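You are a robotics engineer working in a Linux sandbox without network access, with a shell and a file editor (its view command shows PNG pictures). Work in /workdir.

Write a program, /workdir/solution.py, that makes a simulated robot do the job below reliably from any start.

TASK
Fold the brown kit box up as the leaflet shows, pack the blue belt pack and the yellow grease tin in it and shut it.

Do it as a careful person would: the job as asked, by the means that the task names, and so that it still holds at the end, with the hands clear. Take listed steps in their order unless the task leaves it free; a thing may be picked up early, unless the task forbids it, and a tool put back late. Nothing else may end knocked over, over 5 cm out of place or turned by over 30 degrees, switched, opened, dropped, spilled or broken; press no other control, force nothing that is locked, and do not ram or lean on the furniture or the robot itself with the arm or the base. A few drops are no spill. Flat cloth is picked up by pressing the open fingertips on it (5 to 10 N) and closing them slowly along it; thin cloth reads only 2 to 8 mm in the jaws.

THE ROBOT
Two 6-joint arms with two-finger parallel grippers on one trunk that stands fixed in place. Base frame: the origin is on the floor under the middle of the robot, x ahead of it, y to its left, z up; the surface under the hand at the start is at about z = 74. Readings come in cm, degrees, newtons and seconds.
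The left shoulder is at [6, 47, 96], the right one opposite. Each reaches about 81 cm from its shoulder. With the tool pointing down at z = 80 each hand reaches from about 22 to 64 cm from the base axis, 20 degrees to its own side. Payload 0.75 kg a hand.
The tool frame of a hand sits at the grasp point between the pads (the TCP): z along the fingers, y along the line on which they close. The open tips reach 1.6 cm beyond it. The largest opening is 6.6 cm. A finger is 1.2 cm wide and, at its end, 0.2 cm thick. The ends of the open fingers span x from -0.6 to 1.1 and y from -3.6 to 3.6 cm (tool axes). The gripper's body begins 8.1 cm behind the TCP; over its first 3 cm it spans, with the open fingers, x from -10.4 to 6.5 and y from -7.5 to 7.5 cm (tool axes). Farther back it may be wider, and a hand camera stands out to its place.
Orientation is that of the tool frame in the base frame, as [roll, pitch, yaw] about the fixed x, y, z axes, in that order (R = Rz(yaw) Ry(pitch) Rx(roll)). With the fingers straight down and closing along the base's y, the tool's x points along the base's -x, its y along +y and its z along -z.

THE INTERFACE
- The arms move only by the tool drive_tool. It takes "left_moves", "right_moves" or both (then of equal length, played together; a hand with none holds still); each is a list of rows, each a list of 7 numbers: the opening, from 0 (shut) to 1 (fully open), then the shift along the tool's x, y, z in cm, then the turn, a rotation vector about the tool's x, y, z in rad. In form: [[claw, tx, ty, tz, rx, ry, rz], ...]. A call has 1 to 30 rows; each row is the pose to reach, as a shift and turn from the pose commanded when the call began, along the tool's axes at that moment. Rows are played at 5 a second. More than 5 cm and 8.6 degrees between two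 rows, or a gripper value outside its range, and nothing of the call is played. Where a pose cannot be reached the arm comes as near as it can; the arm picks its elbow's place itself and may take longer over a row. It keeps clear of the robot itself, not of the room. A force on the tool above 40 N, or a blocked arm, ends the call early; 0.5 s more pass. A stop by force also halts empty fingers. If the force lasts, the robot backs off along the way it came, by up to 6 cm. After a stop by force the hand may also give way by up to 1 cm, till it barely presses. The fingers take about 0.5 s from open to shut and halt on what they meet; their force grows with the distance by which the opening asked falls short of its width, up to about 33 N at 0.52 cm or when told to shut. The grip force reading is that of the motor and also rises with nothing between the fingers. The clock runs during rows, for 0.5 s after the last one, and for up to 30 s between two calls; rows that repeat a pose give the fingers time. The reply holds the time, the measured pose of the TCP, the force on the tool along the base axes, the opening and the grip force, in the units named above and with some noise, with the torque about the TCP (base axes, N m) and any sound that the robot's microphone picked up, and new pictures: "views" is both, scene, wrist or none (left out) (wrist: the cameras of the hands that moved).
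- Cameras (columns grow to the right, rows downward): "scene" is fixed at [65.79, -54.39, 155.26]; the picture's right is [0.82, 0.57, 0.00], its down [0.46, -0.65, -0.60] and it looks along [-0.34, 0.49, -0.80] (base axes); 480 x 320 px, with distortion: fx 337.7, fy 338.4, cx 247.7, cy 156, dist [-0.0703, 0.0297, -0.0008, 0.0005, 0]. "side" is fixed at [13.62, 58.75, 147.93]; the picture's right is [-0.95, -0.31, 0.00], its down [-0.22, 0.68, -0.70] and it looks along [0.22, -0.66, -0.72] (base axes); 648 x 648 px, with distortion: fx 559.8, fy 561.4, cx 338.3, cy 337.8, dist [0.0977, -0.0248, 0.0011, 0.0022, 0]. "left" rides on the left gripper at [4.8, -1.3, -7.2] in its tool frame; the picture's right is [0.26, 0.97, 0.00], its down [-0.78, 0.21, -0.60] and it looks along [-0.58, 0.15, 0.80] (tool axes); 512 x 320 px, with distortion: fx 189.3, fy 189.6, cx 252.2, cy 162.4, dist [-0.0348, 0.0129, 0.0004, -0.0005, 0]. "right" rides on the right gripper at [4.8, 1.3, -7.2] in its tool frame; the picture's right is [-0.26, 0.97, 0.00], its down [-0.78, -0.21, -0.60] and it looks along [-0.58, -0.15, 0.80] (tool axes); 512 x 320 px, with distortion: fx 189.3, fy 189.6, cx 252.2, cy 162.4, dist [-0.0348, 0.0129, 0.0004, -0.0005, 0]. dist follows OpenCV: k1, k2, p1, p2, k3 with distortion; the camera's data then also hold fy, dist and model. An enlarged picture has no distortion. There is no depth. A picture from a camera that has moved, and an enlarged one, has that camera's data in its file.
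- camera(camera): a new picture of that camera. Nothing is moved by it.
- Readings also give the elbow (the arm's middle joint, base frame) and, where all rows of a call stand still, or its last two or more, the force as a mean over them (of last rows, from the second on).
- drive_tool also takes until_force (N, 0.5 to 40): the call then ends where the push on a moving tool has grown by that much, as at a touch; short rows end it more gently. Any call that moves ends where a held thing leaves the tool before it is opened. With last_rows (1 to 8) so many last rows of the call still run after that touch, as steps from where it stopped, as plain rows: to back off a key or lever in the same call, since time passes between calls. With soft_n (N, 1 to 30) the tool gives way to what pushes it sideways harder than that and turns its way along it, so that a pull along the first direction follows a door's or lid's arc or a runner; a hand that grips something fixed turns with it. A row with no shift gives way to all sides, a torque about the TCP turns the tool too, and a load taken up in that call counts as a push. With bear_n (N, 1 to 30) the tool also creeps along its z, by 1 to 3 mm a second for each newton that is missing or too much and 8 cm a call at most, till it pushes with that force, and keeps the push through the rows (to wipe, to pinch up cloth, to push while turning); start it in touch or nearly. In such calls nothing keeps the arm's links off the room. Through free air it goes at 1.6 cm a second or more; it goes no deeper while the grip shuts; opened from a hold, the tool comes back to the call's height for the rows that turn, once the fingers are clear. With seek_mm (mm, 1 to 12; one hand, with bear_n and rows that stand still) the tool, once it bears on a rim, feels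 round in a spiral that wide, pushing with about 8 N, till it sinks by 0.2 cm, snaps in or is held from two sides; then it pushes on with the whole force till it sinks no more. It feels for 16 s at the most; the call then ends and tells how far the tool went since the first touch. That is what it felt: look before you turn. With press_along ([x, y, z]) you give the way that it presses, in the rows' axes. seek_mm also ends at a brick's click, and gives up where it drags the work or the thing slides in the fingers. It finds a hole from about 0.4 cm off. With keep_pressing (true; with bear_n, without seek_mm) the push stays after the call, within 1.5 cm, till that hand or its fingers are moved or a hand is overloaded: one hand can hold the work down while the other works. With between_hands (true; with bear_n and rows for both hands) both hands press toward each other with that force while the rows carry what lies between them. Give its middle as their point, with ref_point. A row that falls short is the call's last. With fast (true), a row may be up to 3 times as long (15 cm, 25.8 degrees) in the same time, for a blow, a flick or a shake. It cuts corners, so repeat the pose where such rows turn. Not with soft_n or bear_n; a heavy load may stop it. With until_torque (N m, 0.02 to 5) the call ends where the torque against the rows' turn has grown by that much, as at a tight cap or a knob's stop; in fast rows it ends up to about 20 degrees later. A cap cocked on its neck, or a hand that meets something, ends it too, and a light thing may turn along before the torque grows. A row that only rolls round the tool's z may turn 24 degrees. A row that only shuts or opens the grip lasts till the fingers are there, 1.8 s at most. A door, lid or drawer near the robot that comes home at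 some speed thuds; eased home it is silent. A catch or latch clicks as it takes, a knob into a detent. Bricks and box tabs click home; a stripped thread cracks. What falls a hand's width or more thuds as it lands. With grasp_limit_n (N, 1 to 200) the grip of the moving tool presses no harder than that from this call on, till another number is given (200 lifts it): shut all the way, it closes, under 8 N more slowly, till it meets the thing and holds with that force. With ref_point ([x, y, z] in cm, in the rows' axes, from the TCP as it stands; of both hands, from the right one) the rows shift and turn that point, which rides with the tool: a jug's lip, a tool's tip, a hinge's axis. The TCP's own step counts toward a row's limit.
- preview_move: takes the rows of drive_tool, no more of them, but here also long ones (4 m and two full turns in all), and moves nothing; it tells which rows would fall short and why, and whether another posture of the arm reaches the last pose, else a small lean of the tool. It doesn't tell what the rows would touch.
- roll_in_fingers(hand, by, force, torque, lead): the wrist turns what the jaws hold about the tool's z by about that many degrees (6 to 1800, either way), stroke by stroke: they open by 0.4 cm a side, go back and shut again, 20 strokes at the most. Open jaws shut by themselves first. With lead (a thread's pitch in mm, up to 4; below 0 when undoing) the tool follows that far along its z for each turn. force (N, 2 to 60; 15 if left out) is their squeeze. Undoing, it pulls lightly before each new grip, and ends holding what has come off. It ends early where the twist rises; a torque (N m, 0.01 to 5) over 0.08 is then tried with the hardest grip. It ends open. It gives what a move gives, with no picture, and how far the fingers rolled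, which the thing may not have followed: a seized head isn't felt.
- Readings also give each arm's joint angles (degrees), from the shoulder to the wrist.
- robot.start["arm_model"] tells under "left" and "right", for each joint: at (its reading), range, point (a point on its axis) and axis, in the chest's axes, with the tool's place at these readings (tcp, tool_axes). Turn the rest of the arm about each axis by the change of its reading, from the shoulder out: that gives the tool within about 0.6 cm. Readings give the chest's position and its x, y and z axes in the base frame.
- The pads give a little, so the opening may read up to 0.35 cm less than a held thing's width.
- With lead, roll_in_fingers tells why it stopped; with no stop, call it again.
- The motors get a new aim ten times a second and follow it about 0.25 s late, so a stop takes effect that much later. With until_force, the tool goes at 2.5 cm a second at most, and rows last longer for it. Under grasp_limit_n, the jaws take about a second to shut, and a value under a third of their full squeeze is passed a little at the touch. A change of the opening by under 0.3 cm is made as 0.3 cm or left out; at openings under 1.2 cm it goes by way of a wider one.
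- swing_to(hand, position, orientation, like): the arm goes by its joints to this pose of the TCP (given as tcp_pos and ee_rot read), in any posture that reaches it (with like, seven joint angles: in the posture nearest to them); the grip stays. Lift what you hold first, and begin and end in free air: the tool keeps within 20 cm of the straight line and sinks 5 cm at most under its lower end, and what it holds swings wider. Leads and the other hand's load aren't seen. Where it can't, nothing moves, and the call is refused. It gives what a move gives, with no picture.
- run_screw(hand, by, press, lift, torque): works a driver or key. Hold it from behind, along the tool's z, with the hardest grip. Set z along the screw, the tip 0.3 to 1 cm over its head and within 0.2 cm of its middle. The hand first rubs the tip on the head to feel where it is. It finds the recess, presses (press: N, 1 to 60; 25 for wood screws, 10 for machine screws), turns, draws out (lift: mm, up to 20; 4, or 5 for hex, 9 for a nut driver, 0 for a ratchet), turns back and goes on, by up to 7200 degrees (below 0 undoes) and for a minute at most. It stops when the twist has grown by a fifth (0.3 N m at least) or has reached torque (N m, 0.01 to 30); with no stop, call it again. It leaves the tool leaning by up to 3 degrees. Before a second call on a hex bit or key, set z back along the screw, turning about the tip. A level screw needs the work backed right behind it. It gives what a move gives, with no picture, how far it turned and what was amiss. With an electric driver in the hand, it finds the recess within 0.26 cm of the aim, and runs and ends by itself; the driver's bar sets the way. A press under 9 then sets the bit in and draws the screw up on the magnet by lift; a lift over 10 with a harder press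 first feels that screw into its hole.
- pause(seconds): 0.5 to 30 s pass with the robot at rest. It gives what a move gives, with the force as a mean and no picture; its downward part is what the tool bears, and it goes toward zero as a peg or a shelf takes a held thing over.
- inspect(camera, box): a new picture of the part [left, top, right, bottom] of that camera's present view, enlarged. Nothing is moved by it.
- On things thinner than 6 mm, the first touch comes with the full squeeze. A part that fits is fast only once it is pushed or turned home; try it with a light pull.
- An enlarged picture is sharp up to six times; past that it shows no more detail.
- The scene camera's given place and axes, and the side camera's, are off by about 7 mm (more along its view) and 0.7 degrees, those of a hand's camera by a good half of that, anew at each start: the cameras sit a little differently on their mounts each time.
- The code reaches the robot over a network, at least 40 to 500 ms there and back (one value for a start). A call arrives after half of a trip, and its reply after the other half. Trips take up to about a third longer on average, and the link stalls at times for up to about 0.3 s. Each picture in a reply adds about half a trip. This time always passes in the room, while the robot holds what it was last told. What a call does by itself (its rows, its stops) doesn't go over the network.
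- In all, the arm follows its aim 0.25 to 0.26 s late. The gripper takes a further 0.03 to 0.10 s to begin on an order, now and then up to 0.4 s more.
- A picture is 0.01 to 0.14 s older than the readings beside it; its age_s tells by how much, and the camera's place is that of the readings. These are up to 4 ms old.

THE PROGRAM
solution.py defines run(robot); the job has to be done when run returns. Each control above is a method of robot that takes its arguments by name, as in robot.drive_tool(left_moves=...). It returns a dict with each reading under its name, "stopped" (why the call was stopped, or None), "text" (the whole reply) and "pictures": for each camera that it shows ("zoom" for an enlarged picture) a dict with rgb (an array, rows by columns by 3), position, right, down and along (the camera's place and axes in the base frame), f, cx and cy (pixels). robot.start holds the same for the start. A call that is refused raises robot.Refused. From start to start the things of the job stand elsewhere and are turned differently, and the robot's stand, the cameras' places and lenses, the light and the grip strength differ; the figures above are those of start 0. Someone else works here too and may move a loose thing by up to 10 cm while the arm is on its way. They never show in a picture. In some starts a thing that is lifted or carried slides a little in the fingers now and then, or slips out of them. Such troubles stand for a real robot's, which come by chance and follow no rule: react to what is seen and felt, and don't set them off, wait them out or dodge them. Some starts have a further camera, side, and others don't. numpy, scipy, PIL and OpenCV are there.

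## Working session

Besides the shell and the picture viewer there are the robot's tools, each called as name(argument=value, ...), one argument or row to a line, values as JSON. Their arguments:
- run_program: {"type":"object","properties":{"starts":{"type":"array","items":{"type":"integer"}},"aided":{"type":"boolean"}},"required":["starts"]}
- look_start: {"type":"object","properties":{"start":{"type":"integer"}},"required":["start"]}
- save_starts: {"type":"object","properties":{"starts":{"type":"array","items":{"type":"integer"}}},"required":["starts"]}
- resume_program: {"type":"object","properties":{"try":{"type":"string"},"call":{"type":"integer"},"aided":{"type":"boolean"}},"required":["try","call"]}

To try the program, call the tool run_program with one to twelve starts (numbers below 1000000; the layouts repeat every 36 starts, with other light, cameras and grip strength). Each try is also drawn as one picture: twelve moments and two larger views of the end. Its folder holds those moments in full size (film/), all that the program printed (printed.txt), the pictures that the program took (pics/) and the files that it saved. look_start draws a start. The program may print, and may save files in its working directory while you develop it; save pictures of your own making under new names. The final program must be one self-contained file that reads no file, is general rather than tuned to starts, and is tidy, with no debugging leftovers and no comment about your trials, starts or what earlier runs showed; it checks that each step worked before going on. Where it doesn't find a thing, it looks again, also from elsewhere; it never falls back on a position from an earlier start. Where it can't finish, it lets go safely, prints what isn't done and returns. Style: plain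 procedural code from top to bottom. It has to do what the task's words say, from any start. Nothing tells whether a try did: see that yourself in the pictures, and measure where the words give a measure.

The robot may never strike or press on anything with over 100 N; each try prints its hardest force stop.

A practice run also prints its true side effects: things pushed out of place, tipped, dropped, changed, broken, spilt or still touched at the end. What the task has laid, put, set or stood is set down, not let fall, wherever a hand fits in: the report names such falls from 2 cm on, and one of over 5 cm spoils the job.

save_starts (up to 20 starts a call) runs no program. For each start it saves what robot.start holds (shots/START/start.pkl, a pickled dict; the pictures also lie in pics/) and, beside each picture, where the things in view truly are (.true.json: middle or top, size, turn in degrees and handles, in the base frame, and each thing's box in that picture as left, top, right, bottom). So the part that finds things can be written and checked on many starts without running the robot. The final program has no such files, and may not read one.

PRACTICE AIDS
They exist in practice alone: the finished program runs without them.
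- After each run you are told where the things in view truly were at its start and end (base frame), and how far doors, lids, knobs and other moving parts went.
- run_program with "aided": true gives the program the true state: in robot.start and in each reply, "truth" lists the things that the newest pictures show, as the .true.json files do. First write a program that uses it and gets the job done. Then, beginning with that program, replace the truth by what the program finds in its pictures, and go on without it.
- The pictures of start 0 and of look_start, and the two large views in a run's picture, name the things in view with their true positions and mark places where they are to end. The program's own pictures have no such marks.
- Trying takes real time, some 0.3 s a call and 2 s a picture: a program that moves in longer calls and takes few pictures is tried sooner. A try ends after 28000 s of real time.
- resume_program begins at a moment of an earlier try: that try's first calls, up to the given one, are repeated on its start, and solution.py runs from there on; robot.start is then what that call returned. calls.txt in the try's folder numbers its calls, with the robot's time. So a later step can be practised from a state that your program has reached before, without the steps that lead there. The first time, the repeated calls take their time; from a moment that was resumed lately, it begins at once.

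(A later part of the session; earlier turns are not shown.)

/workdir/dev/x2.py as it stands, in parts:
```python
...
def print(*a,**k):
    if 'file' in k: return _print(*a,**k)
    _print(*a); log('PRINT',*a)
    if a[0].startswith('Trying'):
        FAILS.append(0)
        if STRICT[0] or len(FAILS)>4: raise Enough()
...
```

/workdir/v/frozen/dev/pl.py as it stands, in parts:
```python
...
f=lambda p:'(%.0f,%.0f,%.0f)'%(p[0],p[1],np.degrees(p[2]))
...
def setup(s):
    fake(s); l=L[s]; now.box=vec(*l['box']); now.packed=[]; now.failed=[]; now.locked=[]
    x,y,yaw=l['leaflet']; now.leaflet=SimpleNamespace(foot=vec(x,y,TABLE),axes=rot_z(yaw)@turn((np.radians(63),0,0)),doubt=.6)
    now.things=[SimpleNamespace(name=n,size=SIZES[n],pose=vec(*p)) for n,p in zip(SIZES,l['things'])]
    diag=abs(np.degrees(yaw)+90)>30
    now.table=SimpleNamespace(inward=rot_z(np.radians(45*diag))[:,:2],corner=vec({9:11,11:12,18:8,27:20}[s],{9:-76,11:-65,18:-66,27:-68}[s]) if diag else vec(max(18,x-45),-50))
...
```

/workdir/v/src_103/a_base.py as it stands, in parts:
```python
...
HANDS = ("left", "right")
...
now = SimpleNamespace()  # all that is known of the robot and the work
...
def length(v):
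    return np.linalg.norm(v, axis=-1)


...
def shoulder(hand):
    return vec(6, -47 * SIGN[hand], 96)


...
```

```bash
cd /workdir && cat src/b_box.py src/c_move.py src/d_room.py
```

```text
# ---------------------------------------------------------------- the box's geometry

CARD = 0.3  # the card's thickness


def make_panels():
    """Each panel of the flat blank: what it hangs on, its crease, the way out from it, its outline."""
    panels = {}

    def add(name, parent, pivot, out, outline):
        outline = np.array(outline, float)
        if np.sum(outline[:, 0] * np.roll(outline[:, 1], -1) - outline[:, 1] * np.roll(outline[:, 0], -1)) < 0:
            outline = outline[::-1]
        panels[name] = SimpleNamespace(parent=parent, pivot=vec(*pivot, CARD / 2), out=vec(*out, 0),
                                       axis=vec(out[1], -out[0], 0), outline=outline)

    def strip(y0, x0, y1, x1):
        return [(x0, y0), (x1, y1), (-x1, y1), (-x0, y0)]

    add("floor", None, (0, 0), (0, 1), strip(-7.66, 9.15, 7.65, 9.15))
    add("front", "floor", (0, -7.66), (0, -1), strip(-7.66, 9.25, -12.96, 9.25))
    add("top", "front", (0, -12.96), (0, -1), strip(-12.96, 8.9, -13.64, 8.9))
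    add("inner", "top", (0, -13.64), (0, -1), strip(-13.64, 8.87, -18.85, 8.6))
    add("back", "floor", (0, 7.65), (0, 1), strip(7.65, 9.2, 12.96, 9.2))
    add("lid", "back", (0, 12.96), (0, 1), strip(12.96, 8.75, 27.25, 8.75))
    add("flap", "lid", (0, 27.25), (0, 1), strip(27.25, 8.25, 31.7, 7.05))
    ear = [(9.55, 7.32), (14.32, 7.32), (14.32, 11.27), (13.3, 13.25), (9.55, 13.25)]
    wing = [(8.7, 13.5), (9.65, 13.73), (10.53, 14.3), (11.43, 15.27), (12.38, 16.73), (13.25, 18.48),
            (13.25, 24.8), (8.7, 26.6)]
    for s in (1, -1):
        add(("side", s), "floor", (9.15 * s, 0), (s, 0),
            [(9.15 * s, -7.32), (14.5 * s, -7.32), (14.5 * s, 7.32), (9.15 * s, 7.32)])
        for end in (1, -1):
            add(("ear", s, end), ("side", s), (11.9 * s, 7.32 * end), (0, end), [(x * s, y * end) for x, y in ear])
        add(("wing", s), "lid", (8.7 * s, 20), (s, 0), [(x * s, y) for x, y in wing])
    return panels


PANELS = make_panels()
SIDES, WINGS = ([(name, s) for s in (1, -1)] for name in ("side", "wing"))
EARS = [("ear", s, end) for s, end in product((1, -1), repeat=2)]


def kind(name):
    return name if isinstance(name, str) else name[0]


def chain(name):
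    """A panel and all that it hangs on."""
    return [name] + chain(PANELS[name].parent) if name else []


def rolled(front, bend):
    """The creases of the front wall, with its inner wall bent over by so much in all."""
    return {"front": front, "top": bend / 2, "inner": bend / 2}


def ears_of(name, angle):
    return {ear: angle for ear in EARS if PANELS[ear].parent == name}


def placements(angles):
    """For each panel the turn and shift that take it from the flat blank to its folded place."""
    placed = {"floor": (np.eye(3), np.zeros(3))}
    for name, panel in PANELS.items():
        if panel.parent:
            R, t = placed[panel.parent]
            fold = turn(panel.axis * np.radians(angles[name]))
            placed[name] = R @ fold, t + R @ (panel.pivot - fold @ panel.pivot)
    return placed


def box_axes(pose=None):
    x, y, yaw = now.box if pose is None else pose
    return rot_z(yaw), vec(x, y, TABLE)


def world(x, y, z):
    """A point of the box frame in the base frame."""
    R, t = box_axes()
    return t + R @ vec(x, y, z)


def way(x, y, z):
    """A direction of the box frame in the base frame."""
    return box_axes()[0] @ vec(x, y, z)


def in_box(p):
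    R, t = box_axes()
    return (p - t) @ R


# ---------------------------------------------------------------- moving the arms

STIFFNESS = vec(100, 265, 227, 100, 95, 15)  # N m per rad
SAG = np.radians([0, 0.145, 0.17, 0.6, 1.0, 1.0])  # rad per N m of the arm's weight
STICK = np.radians([0.22, 0.75, 0.42, 0.15, 0.11, 0.33])  # how far friction holds each joint back


def read_joints(hand):
    """The motors' angles, taken from the TCP's reading since that has more digits."""
    r = now.reading
    rough = np.radians(np.delete(r[hand + "_joint angles"], 2))
    R = Rotation.from_euler("xyz", r[hand + "_ee_rot"], degrees=True).as_matrix()
    fine = inverse(hand, vec(*r[hand + "_tcp_pos"]), R)
    return fine if np.abs(fine - rough).max() < 0.005 else rough


def true_joints(hand):
    return read_joints(hand) + now.arm[hand].offset


def jaws(hand):
    return now.reading[hand + "_gripper_width"]


def tip_at(hand, side=0):
    """Where the end of the fingers is, in the box frame: their middle, or the finger on one side."""
    p, R = forward(hand, true_joints(hand))
    return in_box(p + R @ (TIP + vec(0, side * jaws(hand) / 2, 0)))


def take_over(hand):
    """Start following an arm from where it rests; a swing on the spot makes its commanded pose known."""
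    arm = now.arm[hand]
    q = read_joints(hand)
    p, R = forward(hand, q - SAG * weight_torques(hand, q))
    now.reading = now.robot.swing_to(hand=hand, position=p.tolist(),
                                     orientation=Rotation.from_matrix(R).as_euler("xyz", degrees=True).tolist())
    arm.commanded = p, R
    arm.q = true_joints(hand)
    arm.grip = min(1.0, jaws(hand) / (OPENING - 0.05))
    arm.drift = np.zeros(6)
    arm.push = np.zeros(3)


def step(q, grip, push=(0, 0, 0)):
    """One row of a path: joint angles, the opening (0 to 1) and a force to exert."""
    return SimpleNamespace(q=q, grip=grip, push=vec(*push))


def line(hand, poses, pace=1.0, start=None):
    """Rows along straight lines through poses: (TCP, axes, opening), or with a force as a fourth."""
    last = start or now.arm[hand]
    grip, push = last.grip, last.push
    p, R = forward(hand, last.q)
    path = []
    for p1, R1, grip1, *force in poses:
        push1 = force[0] if force else np.zeros(3)
        swing = rotvec_of(R.T @ R1)
        n = int(max(length(p1 - p) / pace, np.degrees(length(swing)) / min(6, 5 * pace),
                    length(push1 - push) / 4, abs(grip1 - grip) / 0.3) - 1e-3) + 1
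        ks = np.arange(1, n + 1) / n
        qs = inverse(hand, p + ks[:, None] * (p1 - p), np.array([R @ turn(k * swing) for k in ks]))
        if np.isnan(qs).any():
            raise Trouble("the %s hand can't reach" % hand)
        path += [step(q, grip + k * (grip1 - grip), push + k * (push1 - push)) for q, k in zip(qs, ks)]
        p, R, grip, push = p1, R1, grip1, push1
    return path


def glide(hand, q0, q1, grip):
    """Rows along a straight line in the joints."""
    p, R = forward(hand, np.linspace(q0, q1, 9))
    far = length(np.diff(p, axis=0)).max() * 8
    wide = length(rotvec_of(np.swapaxes(R[:-1], 1, 2) @ R[1:])).max() * 8
    n = int(max(far / 3.5, np.degrees(wide) / 7)) + 1
    return [step(q, grip) for q in np.linspace(q0, q1, n + 1)[1:]]


def aims(hand, path):
    """The poses to command so that the soft, sticking joints follow a path, and each joint's way of moving."""
    arm = now.arm[hand]
    q = np.array([row.q for row in path])
    load = joint_torques(hand, q, np.array([row.push for row in path])) / STIFFNESS
    drifts = [arm.drift]
    for change in np.diff(np.vstack([arm.q, q]), axis=0):
        drifts.append(np.clip(drifts[-1] + change / np.radians(0.1), -1, 1))
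    drifts = np.array(drifts[1:])
    return list(zip(*forward(hand, q - arm.offset - SAG * weight_torques(hand, q) + STICK * drifts + load), drifts))


def play(paths, rest=1, carrying=False, squeeze=200):
    """Play paths of one or both hands together; `rest` more rows let them settle."""
    count = max(len(path) for path in paths.values()) + rest
    paths = {hand: path + path[-1:] * (count - len(path)) for hand, path in paths.items()}
    wanted = {hand: aims(hand, path) for hand, path in paths.items()}
    rows = []
    before = {hand: now.arm[hand].commanded for hand in paths}
    for i in range(count):
        shifts = {h: (wanted[h][i][0] - before[h][0], rotvec_of(before[h][1].T @ wanted[h][i][1])) for h in paths}
        n = int(max(max(length(d) / 4.8, np.degrees(length(w)) / 8.3) for d, w in shifts.values())) + 1
        for k in np.arange(1, n + 1) / n:
            rows.append((i, {h: (before[h][0] + k * d, before[h][1] @ turn(k * w)) for h, (d, w) in shifts.items()}))
        before = rows[-1][1]
    for first in range(0, len(rows), 30):
        part = rows[first:first + 30]
        moves = {}
        for hand, path in paths.items():
            p0, R0 = now.arm[hand].commanded
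            moves[hand + "_moves"] = [[float(np.clip(path[i].grip, 0, 1)), *(R0.T @ (poses[hand][0] - p0)).tolist(),
                                       *rotvec_of(R0.T @ poses[hand][1]).tolist()] for i, poses in part]
        now.reading = now.robot.drive_tool(**moves, grasp_limit_n=squeeze, views="none")
        now.clicks += sum(said.count("click") for said in re.findall("heard:.*", now.reading["text"]))
        why = now.reading["stopped"] or "".join(re.findall("out of reach.*", now.reading["text"])[:1])
        if why:
            remaining = {hand: [step(arm.q, arm.grip, arm.push)] for hand, arm in now.arm.items()}
            for hand in HANDS:
                take_over(hand)
            if carrying or "left the tool" not in why:  # card that slides between the fingers counts as held
                raise Trouble("a hand was " + why)
            i = part[min(int(re.search(r"\d+", why).group()), len(part)) - 1][0]
            remaining.update({hand: path[i:i + 1] * 3 + path[i:] for hand, path in paths.items()})
            return play(remaining, 0, carrying, squeeze)
        i, poses = part[-1]
        for hand, path in paths.items():
            arm = now.arm[hand]
            arm.commanded, arm.drift = poses[hand], wanted[hand][i][2]
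            arm.q, arm.grip, arm.push = path[i].q, path[i].grip, path[i].push


# ---------------------------------------------------------------- keeping clear of things

# An arm is a row of balls: three for each finger, the camera, the gripper's body, and the forearm.
FINGER_BALLS = [(0.25, 0.3, 0.4, 0.75), (0.2, 0.7, -1.8, 1.4), (0.2, 1.2, -5, 2.2)]
HAND_BALLS = np.array([(x, s * y, z, r) for s in (1, -1) for x, y, z, r in FINGER_BALLS]
                      + [(4.8, 0, -8.2, 1.8)] + [(0, y, -9.6, 2.2) for y in (-5.5, -2.7, 0, 2.7, 5.5)]
                      + [(-8.6, 0, -11.5, 3), (-4.5, 0, -12.5, 2.5), (0, 0, -13, 3.6), (0, 0, -17, 3.2)])
RADII = np.r_[HAND_BALLS[:, 3], np.full(7, 3.3)]
PLATE = vec(17, 83.5)  # the front and the top of the plate that the arms stand on; they keep 1 cm off it
SLOT = 1.8  # card that is lower than this passes under that plate


def hand_balls(hand, p, R, grip):
    local = HAND_BALLS[:, :3] + np.zeros(np.shape(grip) + (1, 1))
    local[..., :6, 1] += np.multiply.outer(grip, vec(1, 1, 1, -1, -1, -1) * OPENING / 2)
    local[..., 6, 1] = 1.3 * SIGN[hand]
    return p[..., None, :] + local @ np.swapaxes(R, -1, -2)


def balls(hand, q, grip):
    p, R, points, _ = links(hand, q)
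    forearm = np.linspace(points[..., 3, :], points[..., 2, :], 7, axis=-2)
    return np.concatenate([hand_balls(hand, p, R, grip), forearm], -2)


def arm_gap(ones, others):
    """How far each of some postures of one arm stays from all of some postures of the other."""
    gaps = cdist(ones.reshape(-1, 3), others.reshape(-1, 3)) - np.resize(RADII, others.size // 3)
    return (gaps.min(1).reshape(ones.shape[:-1]) - RADII).min(-1)


def leaflet_gap(points):
    """How far points are from the leaflet and the stand behind it."""
    if now.leaflet is None:
        return np.full(points.shape[:-1], np.inf)
    local = (points - now.leaflet.foot) @ now.leaflet.axes
    local[..., 0] = np.abs(local[..., 0])
    return length(np.maximum(local - (21.3, 29.8, 0), 0)) - now.leaflet.doubt


def thing_gap(thing, points):
    local = np.abs((points - vec(*thing.pose[:2], TABLE)) @ rot_z(thing.pose[2]))
    return length(np.maximum(local - thing.size * (0.5, 0.5, 1), 0))


def plate_gap(points):
    return length(np.maximum(points[..., ::2] - PLATE, 0)) - 1


def room_gap(centres, things=None):
    """How far an arm's balls stay from the table, the robot's plate, the leaflet and the loose things."""
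    gaps = [np.where(np.arange(len(RADII)) < 6, np.inf, centres[..., 2] - TABLE), leaflet_gap(centres), plate_gap(centres)]
    gaps += [thing_gap(thing, centres) + 0.3 for thing in (now.things if things is None else things)]
    return (np.min(gaps, 0) - RADII).min(-1)


def make_patches():
    """Points spread over each panel."""
    patches = {}
    for name, panel in PANELS.items():
        low, high = panel.outline.min(0), panel.outline.max(0)
        spots = grid(*(np.linspace(a + 0.01, b - 0.01, int((b - a) / 0.8) + 2) for a, b in zip(low, high)))
        patches[name] = np.array([(u, v, CARD / 2) for u, v in spots
                                  if cv2.pointPolygonTest(panel.outline.astype(np.float32), (u, v), True) > -0.3])
    return patches


PATCHES = make_patches()


def card_points(bends=None, skip=()):
    """Points all over the card and what is packed in it, in the box frame, with some creases changed and what
    hangs on others left out."""
    return np.vstack([PATCHES[name] @ A.T + b for name, (A, b) in placements({**now.angles, **(bends or {})}).items()
                      if not set(chain(name)) & set(skip)] + now.packed)


def raised(points):
    return cKDTree(np.vstack([points[points[:, 2] > 0.7], (0, 0, -99)]))


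def card_gap(centres, card, touchable=None):
    """How far balls in the box frame stay from the raised card; the fingers may have less of it to avoid."""
    def gap(tree, part):
        return (tree.query(centres[..., part, :], distance_upper_bound=9)[0] - RADII[part]).min(-1)

    return np.minimum(gap(touchable or card, slice(6)) + 0.6, gap(card, slice(6, centres.shape[-2])))


def joint_cost(q):
    """How awkward postures are (near a limit, or with a straight elbow or wrist): 0 when easy."""
    margin = np.minimum(np.degrees(q - Q_LOW) - (7, 7, 28, 7, 123, 7), np.degrees(Q_HIGH - q) - (7, 3, 7, 7, 7, 7)).min(-1)
    cost = np.maximum(0, 1 - margin / 18) + 0.1 * np.maximum(0, np.abs(q[..., 3]) - 1) + 0.05 * np.abs(q[..., 5])
    return np.where(margin >= 0, cost, np.inf)


def tightness(gap, enough):
    return np.where(gap < 0, np.inf, 2 * np.maximum(0, 1 - gap / enough) ** 2)


def free_gap(hand, q, grip, card):
    """How close postures come to anything at all, the other arm included; a load is a ball round the fingertips."""
    other = now.arm[OTHER[hand]]
    centres = balls(hand, q, grip)
    tips = (centres[..., 0, :] + centres[..., 3, :]) / 2
    at_tips = np.min([card.query(in_box(tips))[0], leaflet_gap(tips), plate_gap(tips), tips[..., 2] - TABLE - 1], 0)
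    return np.min([arm_gap(centres, balls(OTHER[hand], other.q, other.grip)) - 1, room_gap(centres),
                   card_gap(in_box(centres), card), centres[..., :6, 2].min(-1) - TABLE - 1,
                   at_tips - now.arm[hand].load], 0)


def rest_joints(hand, x=30, y=36, z=100):
    return inverse(hand, vec(x, -y * SIGN[hand], z), DOWN)


def ways_out(hand, q, grip):
    """Short paths from a posture up into free air."""
    p, R = forward(hand, q)
    start = step(q, grip)
    yield [start]
    for height, direction in product((4, 8, 12, 17), (UP, -R[:, 2])):
        try:
            path = [start] + line(hand, [(p + direction * height, R, grip)], 2.0, start)
        except Trouble:
            continue
        qs = np.array([row.q for row in path])
        if np.minimum(qs - Q_LOW, Q_HIGH - qs).min() > 0.02 and np.abs(np.diff(qs, axis=0)).max() < 0.5:
            yield path


def route(hand, q, grip):
    """A path to a posture that keeps clear of everything, as far as its two ends allow."""
    def gap(path):
        return free_gap(hand, np.array([row.q for row in path]), np.array([row.grip for row in path]), card).min()

    arm, card = now.arm[hand], raised(card_points())
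    ends = []
    for end in ((arm.q, arm.grip), (q, grip)):
        paths = list(ways_out(hand, *end))
        allowed = min(1.0, gap(paths[0])) - 0.15
        ends.append([(path, len(path) + 40 * max(0, allowed - gap(path))) for path in paths])
    vias = [[]] + [[rest_joints(hand, *place)] for place in ((34, 22, 98), (30, 36, 100), (30, 40, 108))]
    options = [(a + b + 12 * i, up, via, down[::-1]) for (up, a), (down, b) in product(*ends)
               for i, via in enumerate(vias)]
    best = np.inf, None
    for cost, up, via, down in sorted(options, key=lambda option: option[0]):
        if cost >= best[0]:
            break
        qs = [up[-1].q, *via, down[0].q]
        across = [row for a, b in zip(qs, qs[1:]) for row in glide(hand, a, b, grip)]
        cost += 40 * max(0, 2 - gap(up[-1:] + across))
        if cost < best[0]:
            best = cost, up[1:] + across + down[1:]
    return best[1]


def travel(hand, q, grip, rest=0):
    """Move through free air to a posture and check that the arm got there."""
    play({hand: route(hand, q, grip)}, rest)
    if length(forward(hand, true_joints(hand))[0] - forward(hand, q)[0]) > 2:
        take_over(hand)
        raise Trouble("the %s arm was held up on its way" % hand)


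def let_go(hand):
    """Ease off, and lift the fingers from what they pressed on."""
    arm = now.arm[hand]
    if arm.hold:
        p, R = forward(hand, true_joints(hand))
        arm.hold = None
        play({hand: line(hand, [(p + UP * 0.1, R, arm.grip), (p + UP * 1.6, R, arm.grip)])}, rest=0)


def loosen(hand):
    """Part fingers that may have been stopped while they pinched the card."""
    arm = now.arm[hand]
    if not arm.hold and arm.grip < 0.35:
        play({hand: [step(arm.q, 0.35)]}, rest=3)


def retire(hand):
    let_go(hand)
    if np.abs(now.arm[hand].q - rest_joints(hand)).max() > 0.1:
        travel(hand, rest_joints(hand), 1)
```

```bash
cd /workdir && cat src/g_plan.py src/k_lid.py; cat v/q4.py dev/sim.py dev/pl.py
```

```text
# ---------------------------------------------------------------- finding room for both hands

HOLD_FORCE = 18
HOLDING = attitudes((0, 15, 30, 43), 8)
FLOOR_PLACES = grid((-6, -3, 0, 3, 6), (-5.5, -2, 2, 5.5))
LID_PLACES = grid((-6, -3, 0, 3, 6), (16.5, 19.5, 22.5, 25))


def stop(tip, R, grip, side=0, push=(0, 0, 0), bends=None):
    """A place for a fingertip, with the tool's axes and a force to exert, all in the box frame.
    The stops that tell how the card is bent at that moment are the ones checked for room."""
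    return SimpleNamespace(tip=vec(*tip), R=R, grip=grip, side=side, push=vec(*push), bends=bends)


def in_world(s, pose=None):
    R, t = box_axes(pose)
    tcp = s.tip - s.R @ (TIP + vec(0, s.side * s.grip * OPENING / 2, 0))
    return t + R @ tcp, R @ s.R, s.grip, R @ s.push


def tip_drop(R):
    """How far a fingertip's lowest corner lies under its middle."""
    return 0.62 * abs(R[2, 0]) + 0.1 * abs(R[2, 1]) + 0.04


def bundle(ways, cards):
    """Ways (cost, stops) as arrays, with what it costs each hand to pass the card at each checked stop."""
    keys = [[s for s in stops if s.bends is not None] for _, stops in ways]
    tip, R, grip, side, push = (np.array([[getattr(s, field) for s in stops] for stops in keys])
                                for field in ("tip", "R", "grip", "side", "push"))
    tcp = tip - R @ TIP - R[..., 1] * (side * grip * OPENING / 2)[..., None]
    costs = {}
    for hand in HANDS:
        centres = hand_balls(hand, tcp, R, grip)
        gaps = [card_gap(centres[:, k], *trees) for k, trees in enumerate(cards)]
        costs[hand] = vec(*(cost for cost, _ in ways)) + tightness(np.min(gaps, 0), 2)
    return SimpleNamespace(stops=[stops for _, stops in ways], costs=costs, tip=tip, tcp=tcp, R=R, grip=grip, push=push)


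def holds_on(places, force=HOLD_FORCE):
    """Ways in which shut fingers may press on the card; staying where a hand presses already is the cheapest."""
    ways = [(0.5 * np.arccos(-R[2, 2]), [stop((x, y, CARD + tip_drop(R)), R, 0, 0, -force * UP, {})])
            for x, y in places for R in HOLDING]
    held = [now.arm[hand].hold for hand in HANDS if now.arm[hand].hold]
    return ways + [(-0.5, [s]) for s in held if length(places - s.tip[:2]).min() < 1]


def make_job(name, ways, holds, state):
    """A piece of work for one hand while the other holds the card, with the creases as in state.
    Each help by that other hand comes with the checked stops of the work during which it is given."""
    bends = [s.bends for s in ways[0][1] if s.bends is not None]
    points = [card_points({**state, **bent}) for bent in bends]
    cards = [(raised(all_of_it), raised(card_points({**state, **bent}, bent))) for all_of_it, bent in zip(points, bends)]
    around = [(raised(np.vstack(points)),)] * sum(s.bends is not None for s in holds[0][1])
    work = bundle(ways, cards)
    holds = bundle(holds, around)
    for plan in now.failed:  # a way that has been tried in vain, and those much like it, are less welcome
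        if plan.job.name == name:
            work.costs[plan.hand] += 0.5 * np.exp(-4 * np.abs(work.R - work.R[plan.index]).max((1, 2, 3)))
            holds.costs[OTHER[plan.hand]] += 0.4 * (length(holds.tip[:, 0] - plan.helps[0][0].tip) < 1)
    return SimpleNamespace(name=name, work=work, helps=[(holds, slice(None))], card=np.vstack(points)[::3])


def table_gap(points):
    return (points @ now.table.inward - now.table.corner).min(-1)


def postures(hand, ways, pose, index=slice(None)):
    R, t = box_axes(pose)
    return inverse(hand, ways.tcp[index] @ R.T + t, R @ ways.R[index])


def rate(hand, ways, pose, things, limit=np.inf, most=500):
    """The ways that a hand can take with the box at a pose, cheapest first: index, cost and the balls swept."""
    R, t = box_axes(pose)
    index = np.flatnonzero(ways.costs[hand] < limit)
    q = postures(hand, ways, pose, index)
    cost = ways.costs[hand][index] + joint_cost(q).max(1)
    cost[np.abs(np.diff(q, axis=1)).max((1, 2), initial=0) > 1.5] = np.inf
    keep = np.argsort(cost)[:min(most, np.sum(cost < limit))]
    index, q, cost = index[keep], q[keep], cost[keep]
    swept, tips = balls(hand, q, ways.grip[index]), ways.tip[index] @ R.T + t
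    cost += tightness(room_gap(swept, things).min(1), 2)
    cost += np.where(tips[..., 2] < TABLE + 1, tightness(table_gap(tips) + 1, 3), 0).max(1)
    q = q - now.arm[hand].offset + joint_torques(hand, q, ways.push[index] @ R.T) / STIFFNESS
    told = balls(hand, q, ways.grip[index])  # the robot guards itself by the postures that it is told to take
    cost += tightness((plate_gap(told) - RADII).min((1, 2)), 0.5) + tightness(np.degrees(Q_HIGH - q).min((1, 2)) - 2.5, 2)
    hardest = told[:, [np.argmax(length(ways.push[0]))]]
    order = np.argsort(cost)[:np.sum(cost < limit)]
    return index[order], cost[order], np.concatenate([swept, hardest], 1)[order]


def card_room(points, pose):
    """The cost of having card at these points of the box frame, for the leaflet and the robot's plate."""
    R, t = box_axes(pose)
    points = points @ R.T + t
    gaps = np.r_[leaflet_gap(points) + 0.5, plate_gap(points[points[:, 2] > TABLE + SLOT])]
    return 0.5 * tightness(gaps.min(), 2.5)


def choose(job, pose, things, limit=np.inf):
    """The best hand and way for a job, and the best ways for the other hand to help."""
    best = SimpleNamespace(job=job, cost=limit, hand=None)
    base = card_room(job.card, pose)
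    if job.name in SIZES:
        match_grasps(job, pose)
    for hand in HANDS if base < limit else ():
        works = rate(hand, job.work, pose, things, best.cost - base)
        if len(works[0]) == 0:
            continue
        rated = [rate(OTHER[hand], ways, pose, things, best.cost - base - works[1][0]) for ways, _ in job.helps]
        for i, cost, swept in list(zip(*works))[:12]:
            total, helps = base + cost, []
            for (ways, during), (index, costs, held) in zip(job.helps, rated):
                twist = np.cross(job.work.tip[i] - ways.tip[index, :1], job.work.push[i])[:, during, 2]
                costs = costs + np.abs(twist).max(1, initial=0) / 50
                near = np.flatnonzero(total + costs < best.cost)
                if len(near) == 0:
                    break
                costs = costs[near] + tightness(arm_gap(held[near], swept[during]).min(1) - 1.5, 3)
                total, helps = total + costs.min(), helps + [ways.stops[index[near[costs.argmin()]]]]
            if total < best.cost and len(helps) == len(rated):
                best = SimpleNamespace(job=job, cost=total, hand=hand, index=i, stops=job.work.stops[i], swept=swept,
                                       helps=helps)
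    return best


def approach(hand, s, above=1.5):
    p, R, grip, _ = in_world(s)
    q = inverse(hand, p + UP * above, R)
    if np.isnan(q).any():
        raise Trouble("the %s hand can't reach" % hand)
    travel(hand, q, grip)


def follow(hand, stops, pace=0.8, **options):
    play({hand: line(hand, [in_world(s) for s in stops], pace)}, **options)


def bearing(hand, push=(0, 0, 0)):
    """Rows for the holding hand to bear down, and to push sideways as well."""
    arm = now.arm[hand]
    return line(hand, [(*forward(hand, arm.q), arm.grip, way(*(arm.hold.push + push)))])


def touch_down(hand, s):
    """Set the fingers lightly on a place; tell whether they came to rest at its height."""
    approach(hand, s)
    follow(hand, [stop(s.tip, s.R, 0, 0, -2 * UP)], 0.6)
    now.arm[hand].hold = s
    return abs(tip_at(hand)[2] - s.tip[2]) < 0.55


def take_hold(plan):
    """Have the other hand hold the card for a plan; tell whether it does so where it should."""
    holder, s = OTHER[plan.hand], plan.helps[0][0]
    if now.arm[holder].hold is s and length(tip_at(holder) - s.tip) < 1:
        follow(holder, [s], rest=0)
        return True
    let_go(holder)
    retire(plan.hand)
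    landed = touch_down(holder, s)
    if landed:
        play({holder: bearing(holder)})
    else:
        retire(holder)
    before = world(*s.tip)
    look_at_box()
    return landed and now.arm[holder].hold is s and length(world(*s.tip) - before) < 1

# ---------------------------------------------------------------- shutting the lid

LIFTED = 13  # from this angle of the back wall on, the fingers fit under the lid
SWING = ((14, 0), (22, 2), (30, 5), (42, 7), (54, 8), (66, 9), (78, 10),
         (90, 11))  # the back wall's and the lid's creases on the way over
TUCK = ((62, 124, 3.5), (66, 126, 3.5), (70, 125, 3.5), (74, 121, 3.1),
        (78, 113, 2.1))  # the lid's and the flap's creases on the way in, and how far from its fold the flap is pushed


def hoist_stops(skew, side, follows):
    """Pinch the flap and lift the flat lid by it till the back wall's crease gives; then let it down again.
    The less the hand's lean follows the lid, the more the flap is bent back."""
    def at(angle, width, rise=0, pull=0, checked=False):
        lean = 15 - follows * angle
        tip = vec(0, 7.65, CARD / 2) + 19.6 * spoke(BACK, angle) + (1.9 + rise) * spoke(BACK, 90 - lean)
        return stop(tip, along_edge(BACK, skew, side, lean), width / OPENING, 0, pull * spoke(BACK, angle),
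                    {"back": angle, "flap": 90 - lean - angle} if checked else None)

    return ([at(0, 5.5, 3.8), at(0, 5.5, checked=True), at(0, 0)]
            + [at(a, 0, 0, 2, a == 75) for a in np.linspace(12, 75, 7)]
            + [at(a, 0) for a in (62, 49, 36, 23)] + [at(20, 3), at(20, 3, 4.5)])


def under_lid(R, back, lid):
    """Shut fingers behind the lid, some way down from the flap's fold. While the lid is flatter than
    the fingers lean, it is their side that carries the fold."""
    A, t = placements({**now.angles, "back": back, "lid": lid})["lid"]
    if back + lid < 63:
        tip = A @ vec(0, 27.36, 0) + t + 0.3 * BACK + 4.2 * turn(vec(np.radians(21), 0, 0)) @ R[:, 2]
    else:
        tip = A @ vec(0, 23.16, -0.25) + t
    return stop(tip, R, 0, 0, lid / 11 * spoke(BACK, back + lid + 90), {"back": back, "lid": lid} if lid in (8, 10) else None)


def over_hinge(skew, side, lid, force=2.5):
    """Open fingers astride the lid's crease. One stands behind the back wall, since a push on the flap would
    slide the box away; the hand rocks round it, so that the other one lowers the lid."""
    R, corner = along_edge(BACK, skew, side, 93.5 - 0.9 * lid), 0.62 * abs(np.sin(np.radians(skew)))
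    tip = vec(0, 7.95, 4.3) + corner * spoke(BACK, lid) - side * OPENING * R[:, 1]
    return stop(tip, R, 1, -side, -force * spoke(BACK, lid), {"back": 90, "lid": lid} if lid in (50, 78) else None)


def lid_stops(state, skew, side, follows):
    """Once the lid stays up a little, the fingers get under it, swing it over and press it down. If it has sprung
    open again, its wings would catch on the ears, so then it is the back wall that they push."""
    R = along_edge(BACK, skew, side, 48)
    if state["lid"] < 42:
        swing = [under_lid(R, *angles) for angles in SWING if sum(angles) > state["back"] + state["lid"] - 40]
        swing += [stop((0, 7, 9.6), R, 1, -side, -2 * BACK)]
    else:
        swing = [stop((0, 12, 3.4), R, 0), stop((0, 8, 4.9), R, 0, 0, -3 * BACK)]
    return ((hoist_stops(skew, side, follows) if state["back"] < LIFTED else [])
            + [stop(swing[0].tip + 7 * BACK, R, 0, bends={"back": max(20, state["back"])})] + swing
            + [over_hinge(skew, side, lid) for lid in (50, *(row[0] for row in TUCK))] + [over_hinge(skew, side, 90, 4)])


def on_flap(R, lid, flap, depth, off=0, bends=None):
    """Shut fingers that push on the flap's outer face, or stay off it by so much."""
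    A, t = placements({**now.angles, "back": 90, "lid": lid, "flap": flap})["flap"]
    tip = A @ vec(0, 27.25 + depth, 0) + t - (tip_drop(A.T @ R) + off) * A[:, 2]
    return stop(tip, R, 0, 0, A[:, 2] * max(flap - 70, 0) / 14, bends)


def guide_stops(skew, side, lean):
    """The other hand holds the box by its front wall, with the fingertips across it so that they stay out of its
    seams. Then it goes round the flap's edge, and pushes on the flap's face so that it passes behind that wall."""
    R = along_edge(-BACK, skew, side, lean) @ rot_z(np.pi / 2)
    return ([stop((0, -6.9, 5.6 + tip_drop(R)), R, 0, 0, (0, 4, -15), {})]
            + [stop((0, y, z), R, 0) for y, z in ((-7, 6.5), (-7.5, 7.3), (-11, 8))]
            + [stop((0, -12, 15), R, 0, bends={}), on_flap(R, *TUCK[0], bends={})])


def lid_job(name, state):
    ways = [(abs(skew) / 40 + 2 - 3 * follows, lid_stops(state, skew, side, follows))
            for skew, side, follows in product(SKEWS[:5], (1, -1), (0.66, 0.5, 0.35))]
    holds = [(abs(skew) / 60 + (lean < 45) * 0.1, guide_stops(skew, side, lean))
             for skew, side, lean in product(SKEWS[:7], (1, -1), (38, 46))]
    job = make_job(name, ways, holds, state)
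    job.helps[0][0].costs = dict.fromkeys(HANDS, vec(*(cost for cost, _ in holds)))  # these fingers are meant to touch
    return job


def hoist_lid(hand, stops):
    """Lift the flat lid by its flap, if the pads feel that, and see how the lid stands afterwards."""
    approach(hand, stops[0], 0.1)
    follow(hand, stops[:3], rest=3)
    if jaws(hand) > 0.08:
        follow(hand, stops[3:], 1.0, rest=0)
        now.angles["back"] = 20
    else:
        follow(hand, stops[1::-1], rest=0)
    look_at_box("back")


def tuck_flap(hand, lowering, steering):
    """Push the flap in and lower the lid, both hands in step. Each new try pushes at another place."""
    guide, R, shift = OTHER[hand], steering[0].R, (-0.6, 0, 0.5)[len(now.failed) % 3]
    lid, most, depth = TUCK[0]
    now.arm[guide].hold = None
    follow(guide, steering[1:5], 0.7, rest=0)
    follow(hand, lowering[:1], 0.5)
    push_home(hand, lowering[0], 8, 0.25)
    arc = [on_flap(R, lid, flap, depth + shift, 1.5 * (flap < 25)) for flap in np.linspace(20, most, 8)]
    follow(guide, arc, rest=0)
    for low, (lid, flap, depth) in zip(lowering[1:], TUCK[1:]):
        push = on_flap(R, lid, flap, depth + min(shift, 0))
        play({hand: line(hand, [in_world(low)], 0.15), guide: line(guide, [in_world(push)], 0.4)})
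        push_home(hand, low, 10, 0.25)
    follow(guide, [stop(push.tip + (0, -5, 3), R, 0)], 0.5)


def shut_lid(plan):
    """Swing the lid over, steer its flap in and press it down, and see whether it stays shut."""
    hand, guide, stops, last = plan.hand, OTHER[plan.hand], plan.stops, plan.stops[-1]
    if now.angles["back"] < LIFTED:
        for name in WINGS:
            look_at_box(name)
        if still_open(WINGS):
            return
        hoist_lid(hand, stops[:16])
        stops = stops[16:]
    if now.angles["back"] < LIFTED or not now.arm[guide].hold:
        return
    approach(hand, stops[0], 0.5)
    follow(hand, stops[:-7], 1.0, rest=0)
    follow(hand, stops[-7:-6], 0.5)
    tuck_flap(hand, stops[-6:-1], plan.helps[0])
    follow(hand, [last], 0.2, rest=2)
    push_home(hand, last, 12, 0.1)
    down, flap = tip_at(hand, last.side)[2] < last.tip[2] + 0.6, now.angles["flap"]
    follow(hand, [stop(last.tip + (0, y, z), last.R, 1, last.side) for y, z in ((0.8, 0.8), (2, 6), (12, 12))], 0.7)
    now.angles.update(dict.fromkeys(("back", "lid", "flap"), 90) if down else {"back": 54, "lid": 40})
    retire(guide)
    retire(hand)
    look_at_box("lid")
    now.shut = down and now.angles["lid"] > 84 and now.angles["back"] > 82
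    now.angles["flap"] = 90 if now.shut else min(flap, now.angles["flap"])
exec(open('dev/pl.py').read())
np.set_printoptions(suppress=True,precision=1,linewidth=150)
setup(11); t=now.things[0]
picks=grasps(t,[pose_in_box(t.pose)],0,OPENING,card_points()[:0])
for h in HANDS:
    q=postures(h,picks,now.box)
    for i in range(len(q)):
        if np.isfinite(q[i]).all(): print(h,picks.skews[i],np.degrees(q[i,1]).round(),joint_cost(q[i]),room_gap(balls(h,q[i],1),[]))
for s in range(36):
    setup(s); o=[]
    for t in now.things:
        picks=grasps(t,[pose_in_box(t.pose)],0,OPENING,card_points()[:0])
        o+=[f(t.pose)]+['%.1f'%np.min(rate(h,picks,now.box,[x for x in now.things if x is not t])[1],initial=99) for h in HANDS]
    if max(min(map(float,o[1:3])),min(map(float,o[4:6])))>0.7: print(s,*o)
import sys,os
os.environ['OMP_NUM_THREADS']='1'; os.environ['OPENBLAS_NUM_THREADS']='1'
exec(open('dev/pl.py').read())
cv2.setNumThreads(1)
OUT=[]; rng=np.random.default_rng(0)
def look_at_box(name=None): pass
def look_at_thing(t,h): pass
def let_go(h): now.arm[h].hold=None
def retire(h): let_go(h); now.arm[h].q=rest_joints(h)
def take_hold(plan):
    now.arm[plan.hand].hold=None; now.arm[OTHER[plan.hand]].hold=plan.helps[0][0]; return True
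def approach(*a): pass
def follow(*a,**k): pass
def play(*a,**k): pass
def line(*a,**k): pass
def jaws(h): return 1
def touch_down(*a): return True
_drag,_tow=drag,tow
def drag(goal):
    d=goal-now.box
    if not _drag(goal): OUT.append('nodrag'); return False
    now.box=goal-d*rng.uniform(0,.15,3)+rng.normal(0,1,3)*(.3,.3,.015); OUT.append('D'+f(now.box)); return True
def tow(goal):
    if not _tow(goal): OUT.extend(['notow']*any(now.angles[n] for n in SIDES)); return False
    now.box=goal+rng.normal(0,1,3)*(.3,.3,.02); OUT.append('T'+f(now.box)); return True
def carry(plan):
    thing=plan.job.thing; x,y,yaw=plan.job.work.poses[plan.index]; thing.pose=vec(*world(x,y,0)[:2],yaw+now.box[2])
    OUT.append('%s%s%s:%.1f'%('IN' if abs(x)+abs(y)<5 else 'ASIDE'+f(thing.pose),thing.name[0],plan.hand[0].upper(),plan.cost)); return True
COSTS=[]
def fake_op(plan):
    n=plan.job.name; k=kind(n); OUT.append('%s%s:%.1f'%(sh(n),plan.hand[0].upper(),plan.cost)); COSTS.append(plan.cost)
    if k=='side': now.angles.update({n:rng.uniform(88,96),**ears_of(n,-40)})
    if k=='ear': now.angles[n]=90
    if k=='top': now.angles.update(rolled(rng.uniform(30,42),rng.uniform(42,62)))
    if k=='front': now.angles.update(rolled(90,180)); now.locked=[n]
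    if k=='wing': now.angles[n]=92
    if k=='flap': now.angles[n]=73
    if k=='lid': now.shut=True
    now.box=now.box+rng.normal(0,1,3)*(.2,.2,.01)
WORK={k:(a,b if k in SIZES else fake_op,c) for k,(a,b,c) in WORK.items()}
class Stop(Exception): pass
def print(*a):
    OUT.append('!!'+str(a[-1])); raise Stop()
def sim(s,seed=0):
    global rng
    rng=np.random.default_rng(seed*100+s); OUT.clear(); COSTS.clear(); setup(s); now.shut=False
    for h in HANDS: now.arm[h].load=0; retire(h)
    t0=time.process_time(); ok=True; OUT.append(f(now.box))
    try:
        for st in STEPS()[1:]: st[1](*st[2:])
    except Stop: ok=False
    except Trouble as e: ok=False; OUT.append('!!'+str(e))
    sys.stdout.write('%2d %s max%.1f %3.0fs %s\n'%(s,'ok  ' if ok else 'FAIL',max(COSTS+[0]),time.process_time()-t0,' '.join(OUT))); sys.stdout.flush()
src=open('src/l_run.py').read(); a=src.index('    steps = ['); b=src.index('    try:',a)
exec('def STEPS():\n'+src[a:b]+'    return steps\n')
if __name__=='__main__':
    for s in sys.argv[2:]: sim(int(s),int(sys.argv[1]))
exec(open('dev/vis.py').read())
L=pickle.load(open('v/layouts.pkl','rb'))
f=lambda p:'(%.0f,%.0f,%.0f)'%(p[0],p[1],np.degrees(p[2]))
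sh=lambda n:n if isinstance(n,str) else n[0][0]+''.join('+-'[k<0] for k in n[1:])
def setup(s):
    fake(s); l=L[s]; now.box=vec(*l['box']); now.packed=[]; now.failed=[]; now.locked=[]
    x,y,yaw=l['leaflet']; now.leaflet=SimpleNamespace(foot=vec(x,y,TABLE),axes=rot_z(yaw)@turn((np.radians(63),0,0)),doubt=.6)
    now.things=[SimpleNamespace(name=n,size=SIZES[n],pose=vec(*p)) for n,p in zip(SIZES,l['things'])]
    diag=abs(np.degrees(yaw)+90)>30
    now.table=SimpleNamespace(inward=rot_z(np.radians(45*diag))[:,:2],corner=vec({9:11,11:12,18:8,27:20}[s],{9:-76,11:-65,18:-66,27:-68}[s]) if diag else vec(max(18,x-45),-50))
def state_for(stage):
    st=dict.fromkeys(PANELS,0.0)
    if stage>=1: st.update({n:88 for n in SIDES}); st.update({n:-38 for n in EARS})
    if stage>=2: st.update({n:84 for n in EARS})
    if stage>=3: st.update(rolled(38,42))
    if stage>=4: st.update(rolled(90,180))
    if stage>=5: st.update({n:90 for n in WINGS}); st['flap']=75
    return st
```

```bash
cd /workdir && cat > v/q7.py <<'E'
exec(open('dev/pl.py').read())
np.set_printoptions(suppress=True,precision=1,linewidth=150)
for s in range(36):
    setup(s); o=[]
    for t in now.things:
        o+=[f(t.pose),'%.0f'%min(length(t.pose[:2]-shoulder(h)[:2]) for h in HANDS)]
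    print(s,f(now.box),*o)
E
python3 v/q7.py; grep -h -i -E "someone|moved" runs/0[6-9]*/*/*.txt 2>/dev/null | head; ls runs/093* | head -30; grep -E "seen|CARRY" runs/09[23]*/log.txt | cut -c1-220
```

```text
0 (44,8,176) (38,-35,-54) 35 (24,-14,-62) 38
1 (40,12,7) (24,-26,13) 28 (43,-13,-49) 50
2 (26,1,20) (38,-39,-76) 33 (33,-27,11) 34
3 (39,2,22) (40,-28,-62) 39 (59,-23,170) 58
4 (36,4,-33) (29,-40,-84) 24 (51,-38,-98) 46
5 (32,-2,-26) (30,-29,138) 30 (43,-32,33) 40
6 (39,19,6) (32,-28,122) 32 (45,-15,48) 51
7 (36,14,-154) (32,-37,-64) 28 (40,-26,-74) 40
8 (42,5,9) (31,-28,-57) 32 (44,-32,-87) 41
9 (36,12,47) (52,-18,48) 54 (59,-9,153) 65
10 (39,17,-6) (40,-25,-156) 41 (37,-9,170) 49
11 (28,11,14) (52,-1,-88) 65 (54,22,-114) 54
12 (34,7,-30) (45,-22,-167) 46 (23,-32,97) 23
13 (34,7,34) (26,-27,-145) 29 (45,-16,-74) 50
14 (38,10,-19) (42,-18,74) 46 (27,-22,164) 33
15 (43,5,-3) (53,-20,-176) 54 (51,-31,-117) 48
16 (45,4,-4) (35,-30,-5) 33 (52,-40,-64) 46
17 (33,4,17) (42,-27,36) 42 (26,-25,34) 30
18 (34,13,31) (57,-14,172) 60 (58,7,-154) 66
19 (38,5,-9) (34,-28,93) 33 (45,-23,-48) 46
20 (41,4,-29) (39,-22,-156) 41 (51,-36,73) 46
21 (44,-1,17) (27,-40,162) 22 (38,-25,99) 39
22 (32,0,-10) (28,-29,70) 28 (52,-18,13) 54
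23 (36,3,11) (40,-36,58) 36 (56,-21,-32) 56
24 (36,1,-33) (42,-27,-16) 41 (26,-27,-48) 28
25 (39,0,5) (40,-23,-13) 42 (43,-33,32) 39
26 (43,9,-33) (61,-28,-174) 58 (59,-9,162) 65
27 (31,18,56) (54,-19,-51) 56 (51,-6,-143) 61
28 (39,17,-175) (40,-25,94) 40 (48,-22,-57) 49
29 (35,11,45) (35,-21,-135) 39 (29,-33,97) 27
30 (44,2,-1) (49,-26,-175) 48 (23,-26,32) 27
31 (41,-1,-21) (45,-31,81) 42 (56,-17,0) 58
32 (35,1,15) (35,-37,112) 31 (40,-22,121) 42
33 (44,14,6) (49,-23,117) 49 (62,-9,-140) 67
34 (46,3,0) (34,-30,-52) 33 (47,-26,177) 46
35 (41,1,10) (34,-35,-49) 31 (22,-21,154) 30
runs/093_start54:
calls.txt
ck_106_274.pkl
ck_115_320.pkl
ck_124_343.pkl
ck_134_385.pkl
ck_141_403.pkl
ck_150_438.pkl
ck_159_470.pkl
ck_164_485.pkl
ck_173_519.pkl
ck_182_576.pkl
ck_187_588.pkl
ck_196_621.pkl
ck_203_639.pkl
ck_221_679.pkl
ck_230_711.pkl
ck_236_727.pkl
ck_267_793.pkl
ck_273_811.pkl
ck_286_839.pkl
ck_293_863.pkl
ck_305_892.pkl
ck_314_949.pkl
ck_320_966.pkl
ck_333_1000.pkl
ck_339_1021.pkl
ck_350_1053.pkl
ck_352_1059.pkl
ck_381_1116.pkl
runs/092_start40/log.txt: 1076   seen belt pack [ 29.65 -39.91  96.5 ] [ -36.42   26.4  -359.43]
runs/092_start40/log.txt: 1123 CARRY belt pack r 1.4 True [ 50.04 -16.1  546.67] [([49.4, -16.4, 75.3], 6.0, 0), ([50.6, -37.4, 75.0], -98.0, 0)]
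runs/092_start40/log.txt: 1130   seen belt pack [ 49.93 -16.22   6.76] [  -3.7     0.53 -449.92]
runs/092_start40/log.txt: 1133   seen grease tin [ 50.79 -37.27 165.08] [ -24.7     2.13 -291.61]
runs/092_start40/log.txt: 1156 CARRY grease tin r 0.6 True [ 49.21  -8.96 546.69] [([49.4, -16.4, 75.3], 6.0, 0), ([48.9, -9.2, 75.3], -17.0, 0)]
runs/092_start40/log.txt: 1163   seen grease tin [49.04 -9.05 36.99] [   3.55    0.59 -419.7 ]
runs/092_start41/log.txt:  951   seen belt pack [ 29.93 -29.45 138.53] [  -6.93  -16.23 -212.57]
runs/092_start41/log.txt:  974 CARRY belt pack r 1.2 False [ 29.93 -29.45 138.53] [([28.9, -29.2, 76.4], 137.0, 90), ([43.1, -32.1, 75.0], 33.0, 0)]
runs/092_start43/log.txt:  438   seen belt pack [ 30.62 -37.01 114.9 ] [ 26.27  36.06 -88.57]
runs/092_start43/log.txt:  461 CARRY belt pack r 0.4 True [ 52. -40.   0.] [([52.7, -39.9, 75.0], 1.0, 0), ([40.2, -25.7, 75.0], -74.0, 0)]
runs/092_start43/log.txt:  463   seen grease tin [ 39.17 -26.    75.09] [  14.04   29.37 -128.38]
runs/092_start43/log.txt:  483 CARRY grease tin r 0.3 True [ 34. -40. 135.] [([52.7, -39.9, 75.0], 1.0, 0), ([34.8, -39.9, 75.0], -95.0, 0)]
runs/092_start43/log.txt:  958   seen belt pack [ 51.59 -40.36   0.91] [ -30.23   48.71 -153.79]
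runs/092_start43/log.txt: 1015 CARRY belt pack r 1.0 True [ 33.54  -4.54 287.28] [([34.3, -4.4, 75.3], 108.0, 0), ([34.8, -39.9, 75.0], -95.0, 0)]
runs/092_start43/log.txt: 1022   seen belt pack [ 33.36  -4.19 106.79] [  3.6    0.06 -90.22]
runs/092_start43/log.txt: 1026   seen grease tin [ 33.74 -40.25 147.09] [ 13.79  34.65 -49.91]
runs/092_start43/log.txt: 1054 CARRY grease tin r 0.5 True [ 40.35  -2.41 287.  ] [([34.3, -4.4, 75.3], 108.0, 0), ([40.8, -2.3, 75.3], 25.0, 0)]
runs/092_start43/log.txt: 1061   seen grease tin [ 39.78  -2.42 126.02] [ -3.11   0.23 -71.35]
runs/093_start54/log.txt: 1021   seen r ([56.7, -14.9, 75.0], 176.0, 0) belt pack [ 56.65 -14.23 176.37] [ 15.65  -4.31 181.82]
runs/093_start54/log.txt: 1051 CARRY belt pack r 1.7 True [45.1  -8.4  84.55] [([45.2, -9.3, 75.3], -96.0, 0), ([66.3, 4.0, 75.0], -151.0, 0)]
runs/093_start54/log.txt: 1053   seen r ([45.2, -9.3, 75.3], -96.0, 0) belt pack [45.01 -8.97 84.51] [ 3.56 -0.18 89.96]
runs/093_start54/log.txt: 1116   seen l ([66.3, 4.0, 75.0], -151.0, 0) grease tin [66.85  4.98 33.01] [24.33 15.54 37.74]
runs/093_start54/log.txt: 1116 CARRY grease tin l 2.2 False [66.85  4.98 33.01] [([45.2, -9.3, 75.3], -96.0, 0), ([66.3, 4.0, 75.0], -151.0, 0)]
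runs/093_start54/log.txt: 1120   seen l ([66.3, 4.0, 75.0], -151.0, 0) grease tin [66.82  4.9  27.5 ] [24.31 15.46 32.24]
runs/093_start63/log.txt: 1296   seen r ([54.1, -18.8, 75.0], -51.0, 0) belt pack [ 54.25 -18.84 129.48] [-26.57  30.76 -44.  ]
runs/093_start63/log.txt: 1320 CARRY belt pack r 2.8 True [ 27.72  14.75 263.48] [([27.7, 14.0, 75.3], 83.0, 0), ([50.7, -5.8, 75.0], -143.0, 0)]
runs/093_start63/log.txt: 1322   seen r ([27.7, 14.0, 75.3], 83.0, 0) belt pack [27.77 15.31 82.98] [  3.62  -0.17 -90.5 ]
runs/093_start63/log.txt: 1335   seen l ([50.7, -5.8, 75.0], -143.0, 0) grease tin [ 50.5   -6.21 131.48] [-21.6   18.85 -42.13]
runs/093_start63/log.txt: 1356 CARRY grease tin l 1.7 True [ 34.67  14.12 263.61] [([27.8, 13.7, 75.3], 83.0, 0), ([34.1, 13.2, 75.3], -81.0, 0)]
runs/093_start63/log.txt: 1360   seen l ([34.1, 13.2, 75.3], -81.0, 0) grease tin [33.93 13.91 76.68] [ -2.9    0.69 -96.94]
runs/093_start81/log.txt: 1010   seen r ([51.9, -17.9, 75.0], 48.0, 0) belt pack [ 51.9  -17.45  49.49] [ -17.79    8.66 -112.44]
runs/093_start81/log.txt: 1031 CARRY belt pack r 1.1 True [ 34.13  -2.96 251.94] [([34.0, -3.5, 75.3], 71.0, 0), ([59.2, -9.0, 75.0], 153.0, 0)]
runs/093_start81/log.txt: 1033   seen r ([34.0, -3.5, 75.3], 71.0, 0) belt pack [33.86 -2.61 71.12] [  3.97   0.15 -90.82]
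runs/093_start81/log.txt: 1045   seen r ([59.2, -9.0, 75.0], 153.0, 0) grease tin [59.25 -8.94 17.96] [ -22.26   -1.64 -144.06]
runs/093_start81/log.txt: 1066 CARRY grease tin r 0.9 True [ 40.88  -5.11 252.02] [([34.0, -3.5, 75.3], 71.0, 0), ([40.8, -5.1, 75.3], 109.0, 0)]
runs/093_start81/log.txt: 1069   seen r ([40.8, -5.1, 75.3], 109.0, 0) grease tin [40.62 -5.25 33.22] [  -3.4     0.6  -128.79]
runs/093_start83/log.txt:  196   seen r ([51.6, -0.9, 75.0], -88.0, 0) belt pack [51.93 -1.47 91.54] [ 19.65 -18.7   76.17]
runs/093_start83/log.txt:  209 CARRY belt pack r 1.2 False [51.93 -1.47 91.54] [([46.6, -8.9, 75.0], -93.0, 0), ([54.1, 21.7, 75.0], -114.0, 0)]
runs/093_start83/log.txt:  233   seen r ([46.6, -8.9, 75.0], -93.0, 0) belt pack [46.89 -9.3  86.21] [ 12.72 -24.92  70.83]
runs/093_start83/log.txt:  233 CARRY belt pack r 1.1 False [46.89 -9.3  86.21] [([46.6, -8.9, 75.0], -93.0, 0), ([54.1, 21.7, 75.0], -114.0, 0)]
runs/093_start83/log.txt:  240   seen r ([46.6, -8.9, 75.0], -93.0, 0) belt pack [46.9  -9.21 86.38] [ 12.75 -24.83  71.  ]
runs/093_start83/log.txt:  260 CARRY belt pack r 0.3 True [ 54. -24.  45.] [([53.7, -23.6, 75.0], -134.0, 0), ([54.1, 21.7, 75.0], -114.0, 0)]
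runs/093_start83/log.txt:  268   seen l ([54.1, 21.7, 75.0], -114.0, 0) grease tin [54.56 21.49 22.04] [28.28  2.75  6.66]
runs/093_start83/log.txt:  290 CARRY grease tin l 1.6 True [56. -0.  0.] [([53.7, -23.6, 75.0], -134.0, 0), ([55.8, 0.7, 75.0], 157.0, 0)]
runs/093_start83/log.txt: 1053   seen r ([53.7, -23.6, 75.0], -134.0, 0) belt pack [ 53.87 -24.02  45.38] [  1.18 -15.56  16.87]
runs/093_start83/log.txt: 1075 CARRY belt pack r 1.1 True [ 42.05 -12.28 118.51] [([41.9, -12.0, 75.3], -61.0, 0), ([55.8, 0.7, 75.0], 157.0, 0)]
runs/093_start83/log.txt: 1077   seen r ([41.9, -12.0, 75.3], -61.0, 0) belt pack [ 41.92 -11.95 118.68] [-3.55  0.75 90.18]
runs/093_start83/log.txt: 1103   seen r ([55.8, 0.7, 75.0], 157.0, 0) grease tin [56.07  0.05 57.95] [20.32  1.88 46.57]
runs/093_start83/log.txt: 1125 CARRY grease tin r 1.6 True [ 39.97  -4.7  101.38] [([32.8, -6.0, 75.3], -78.0, 0), ([39.8, -4.0, 75.3], 98.0, 0)]
runs/093_start83/log.txt: 1128   seen r ([39.8, -4.0, 75.3], 98.0, 0) grease tin [40.32 -4.68  7.7 ] [ 3.95  0.34 -3.68]
```

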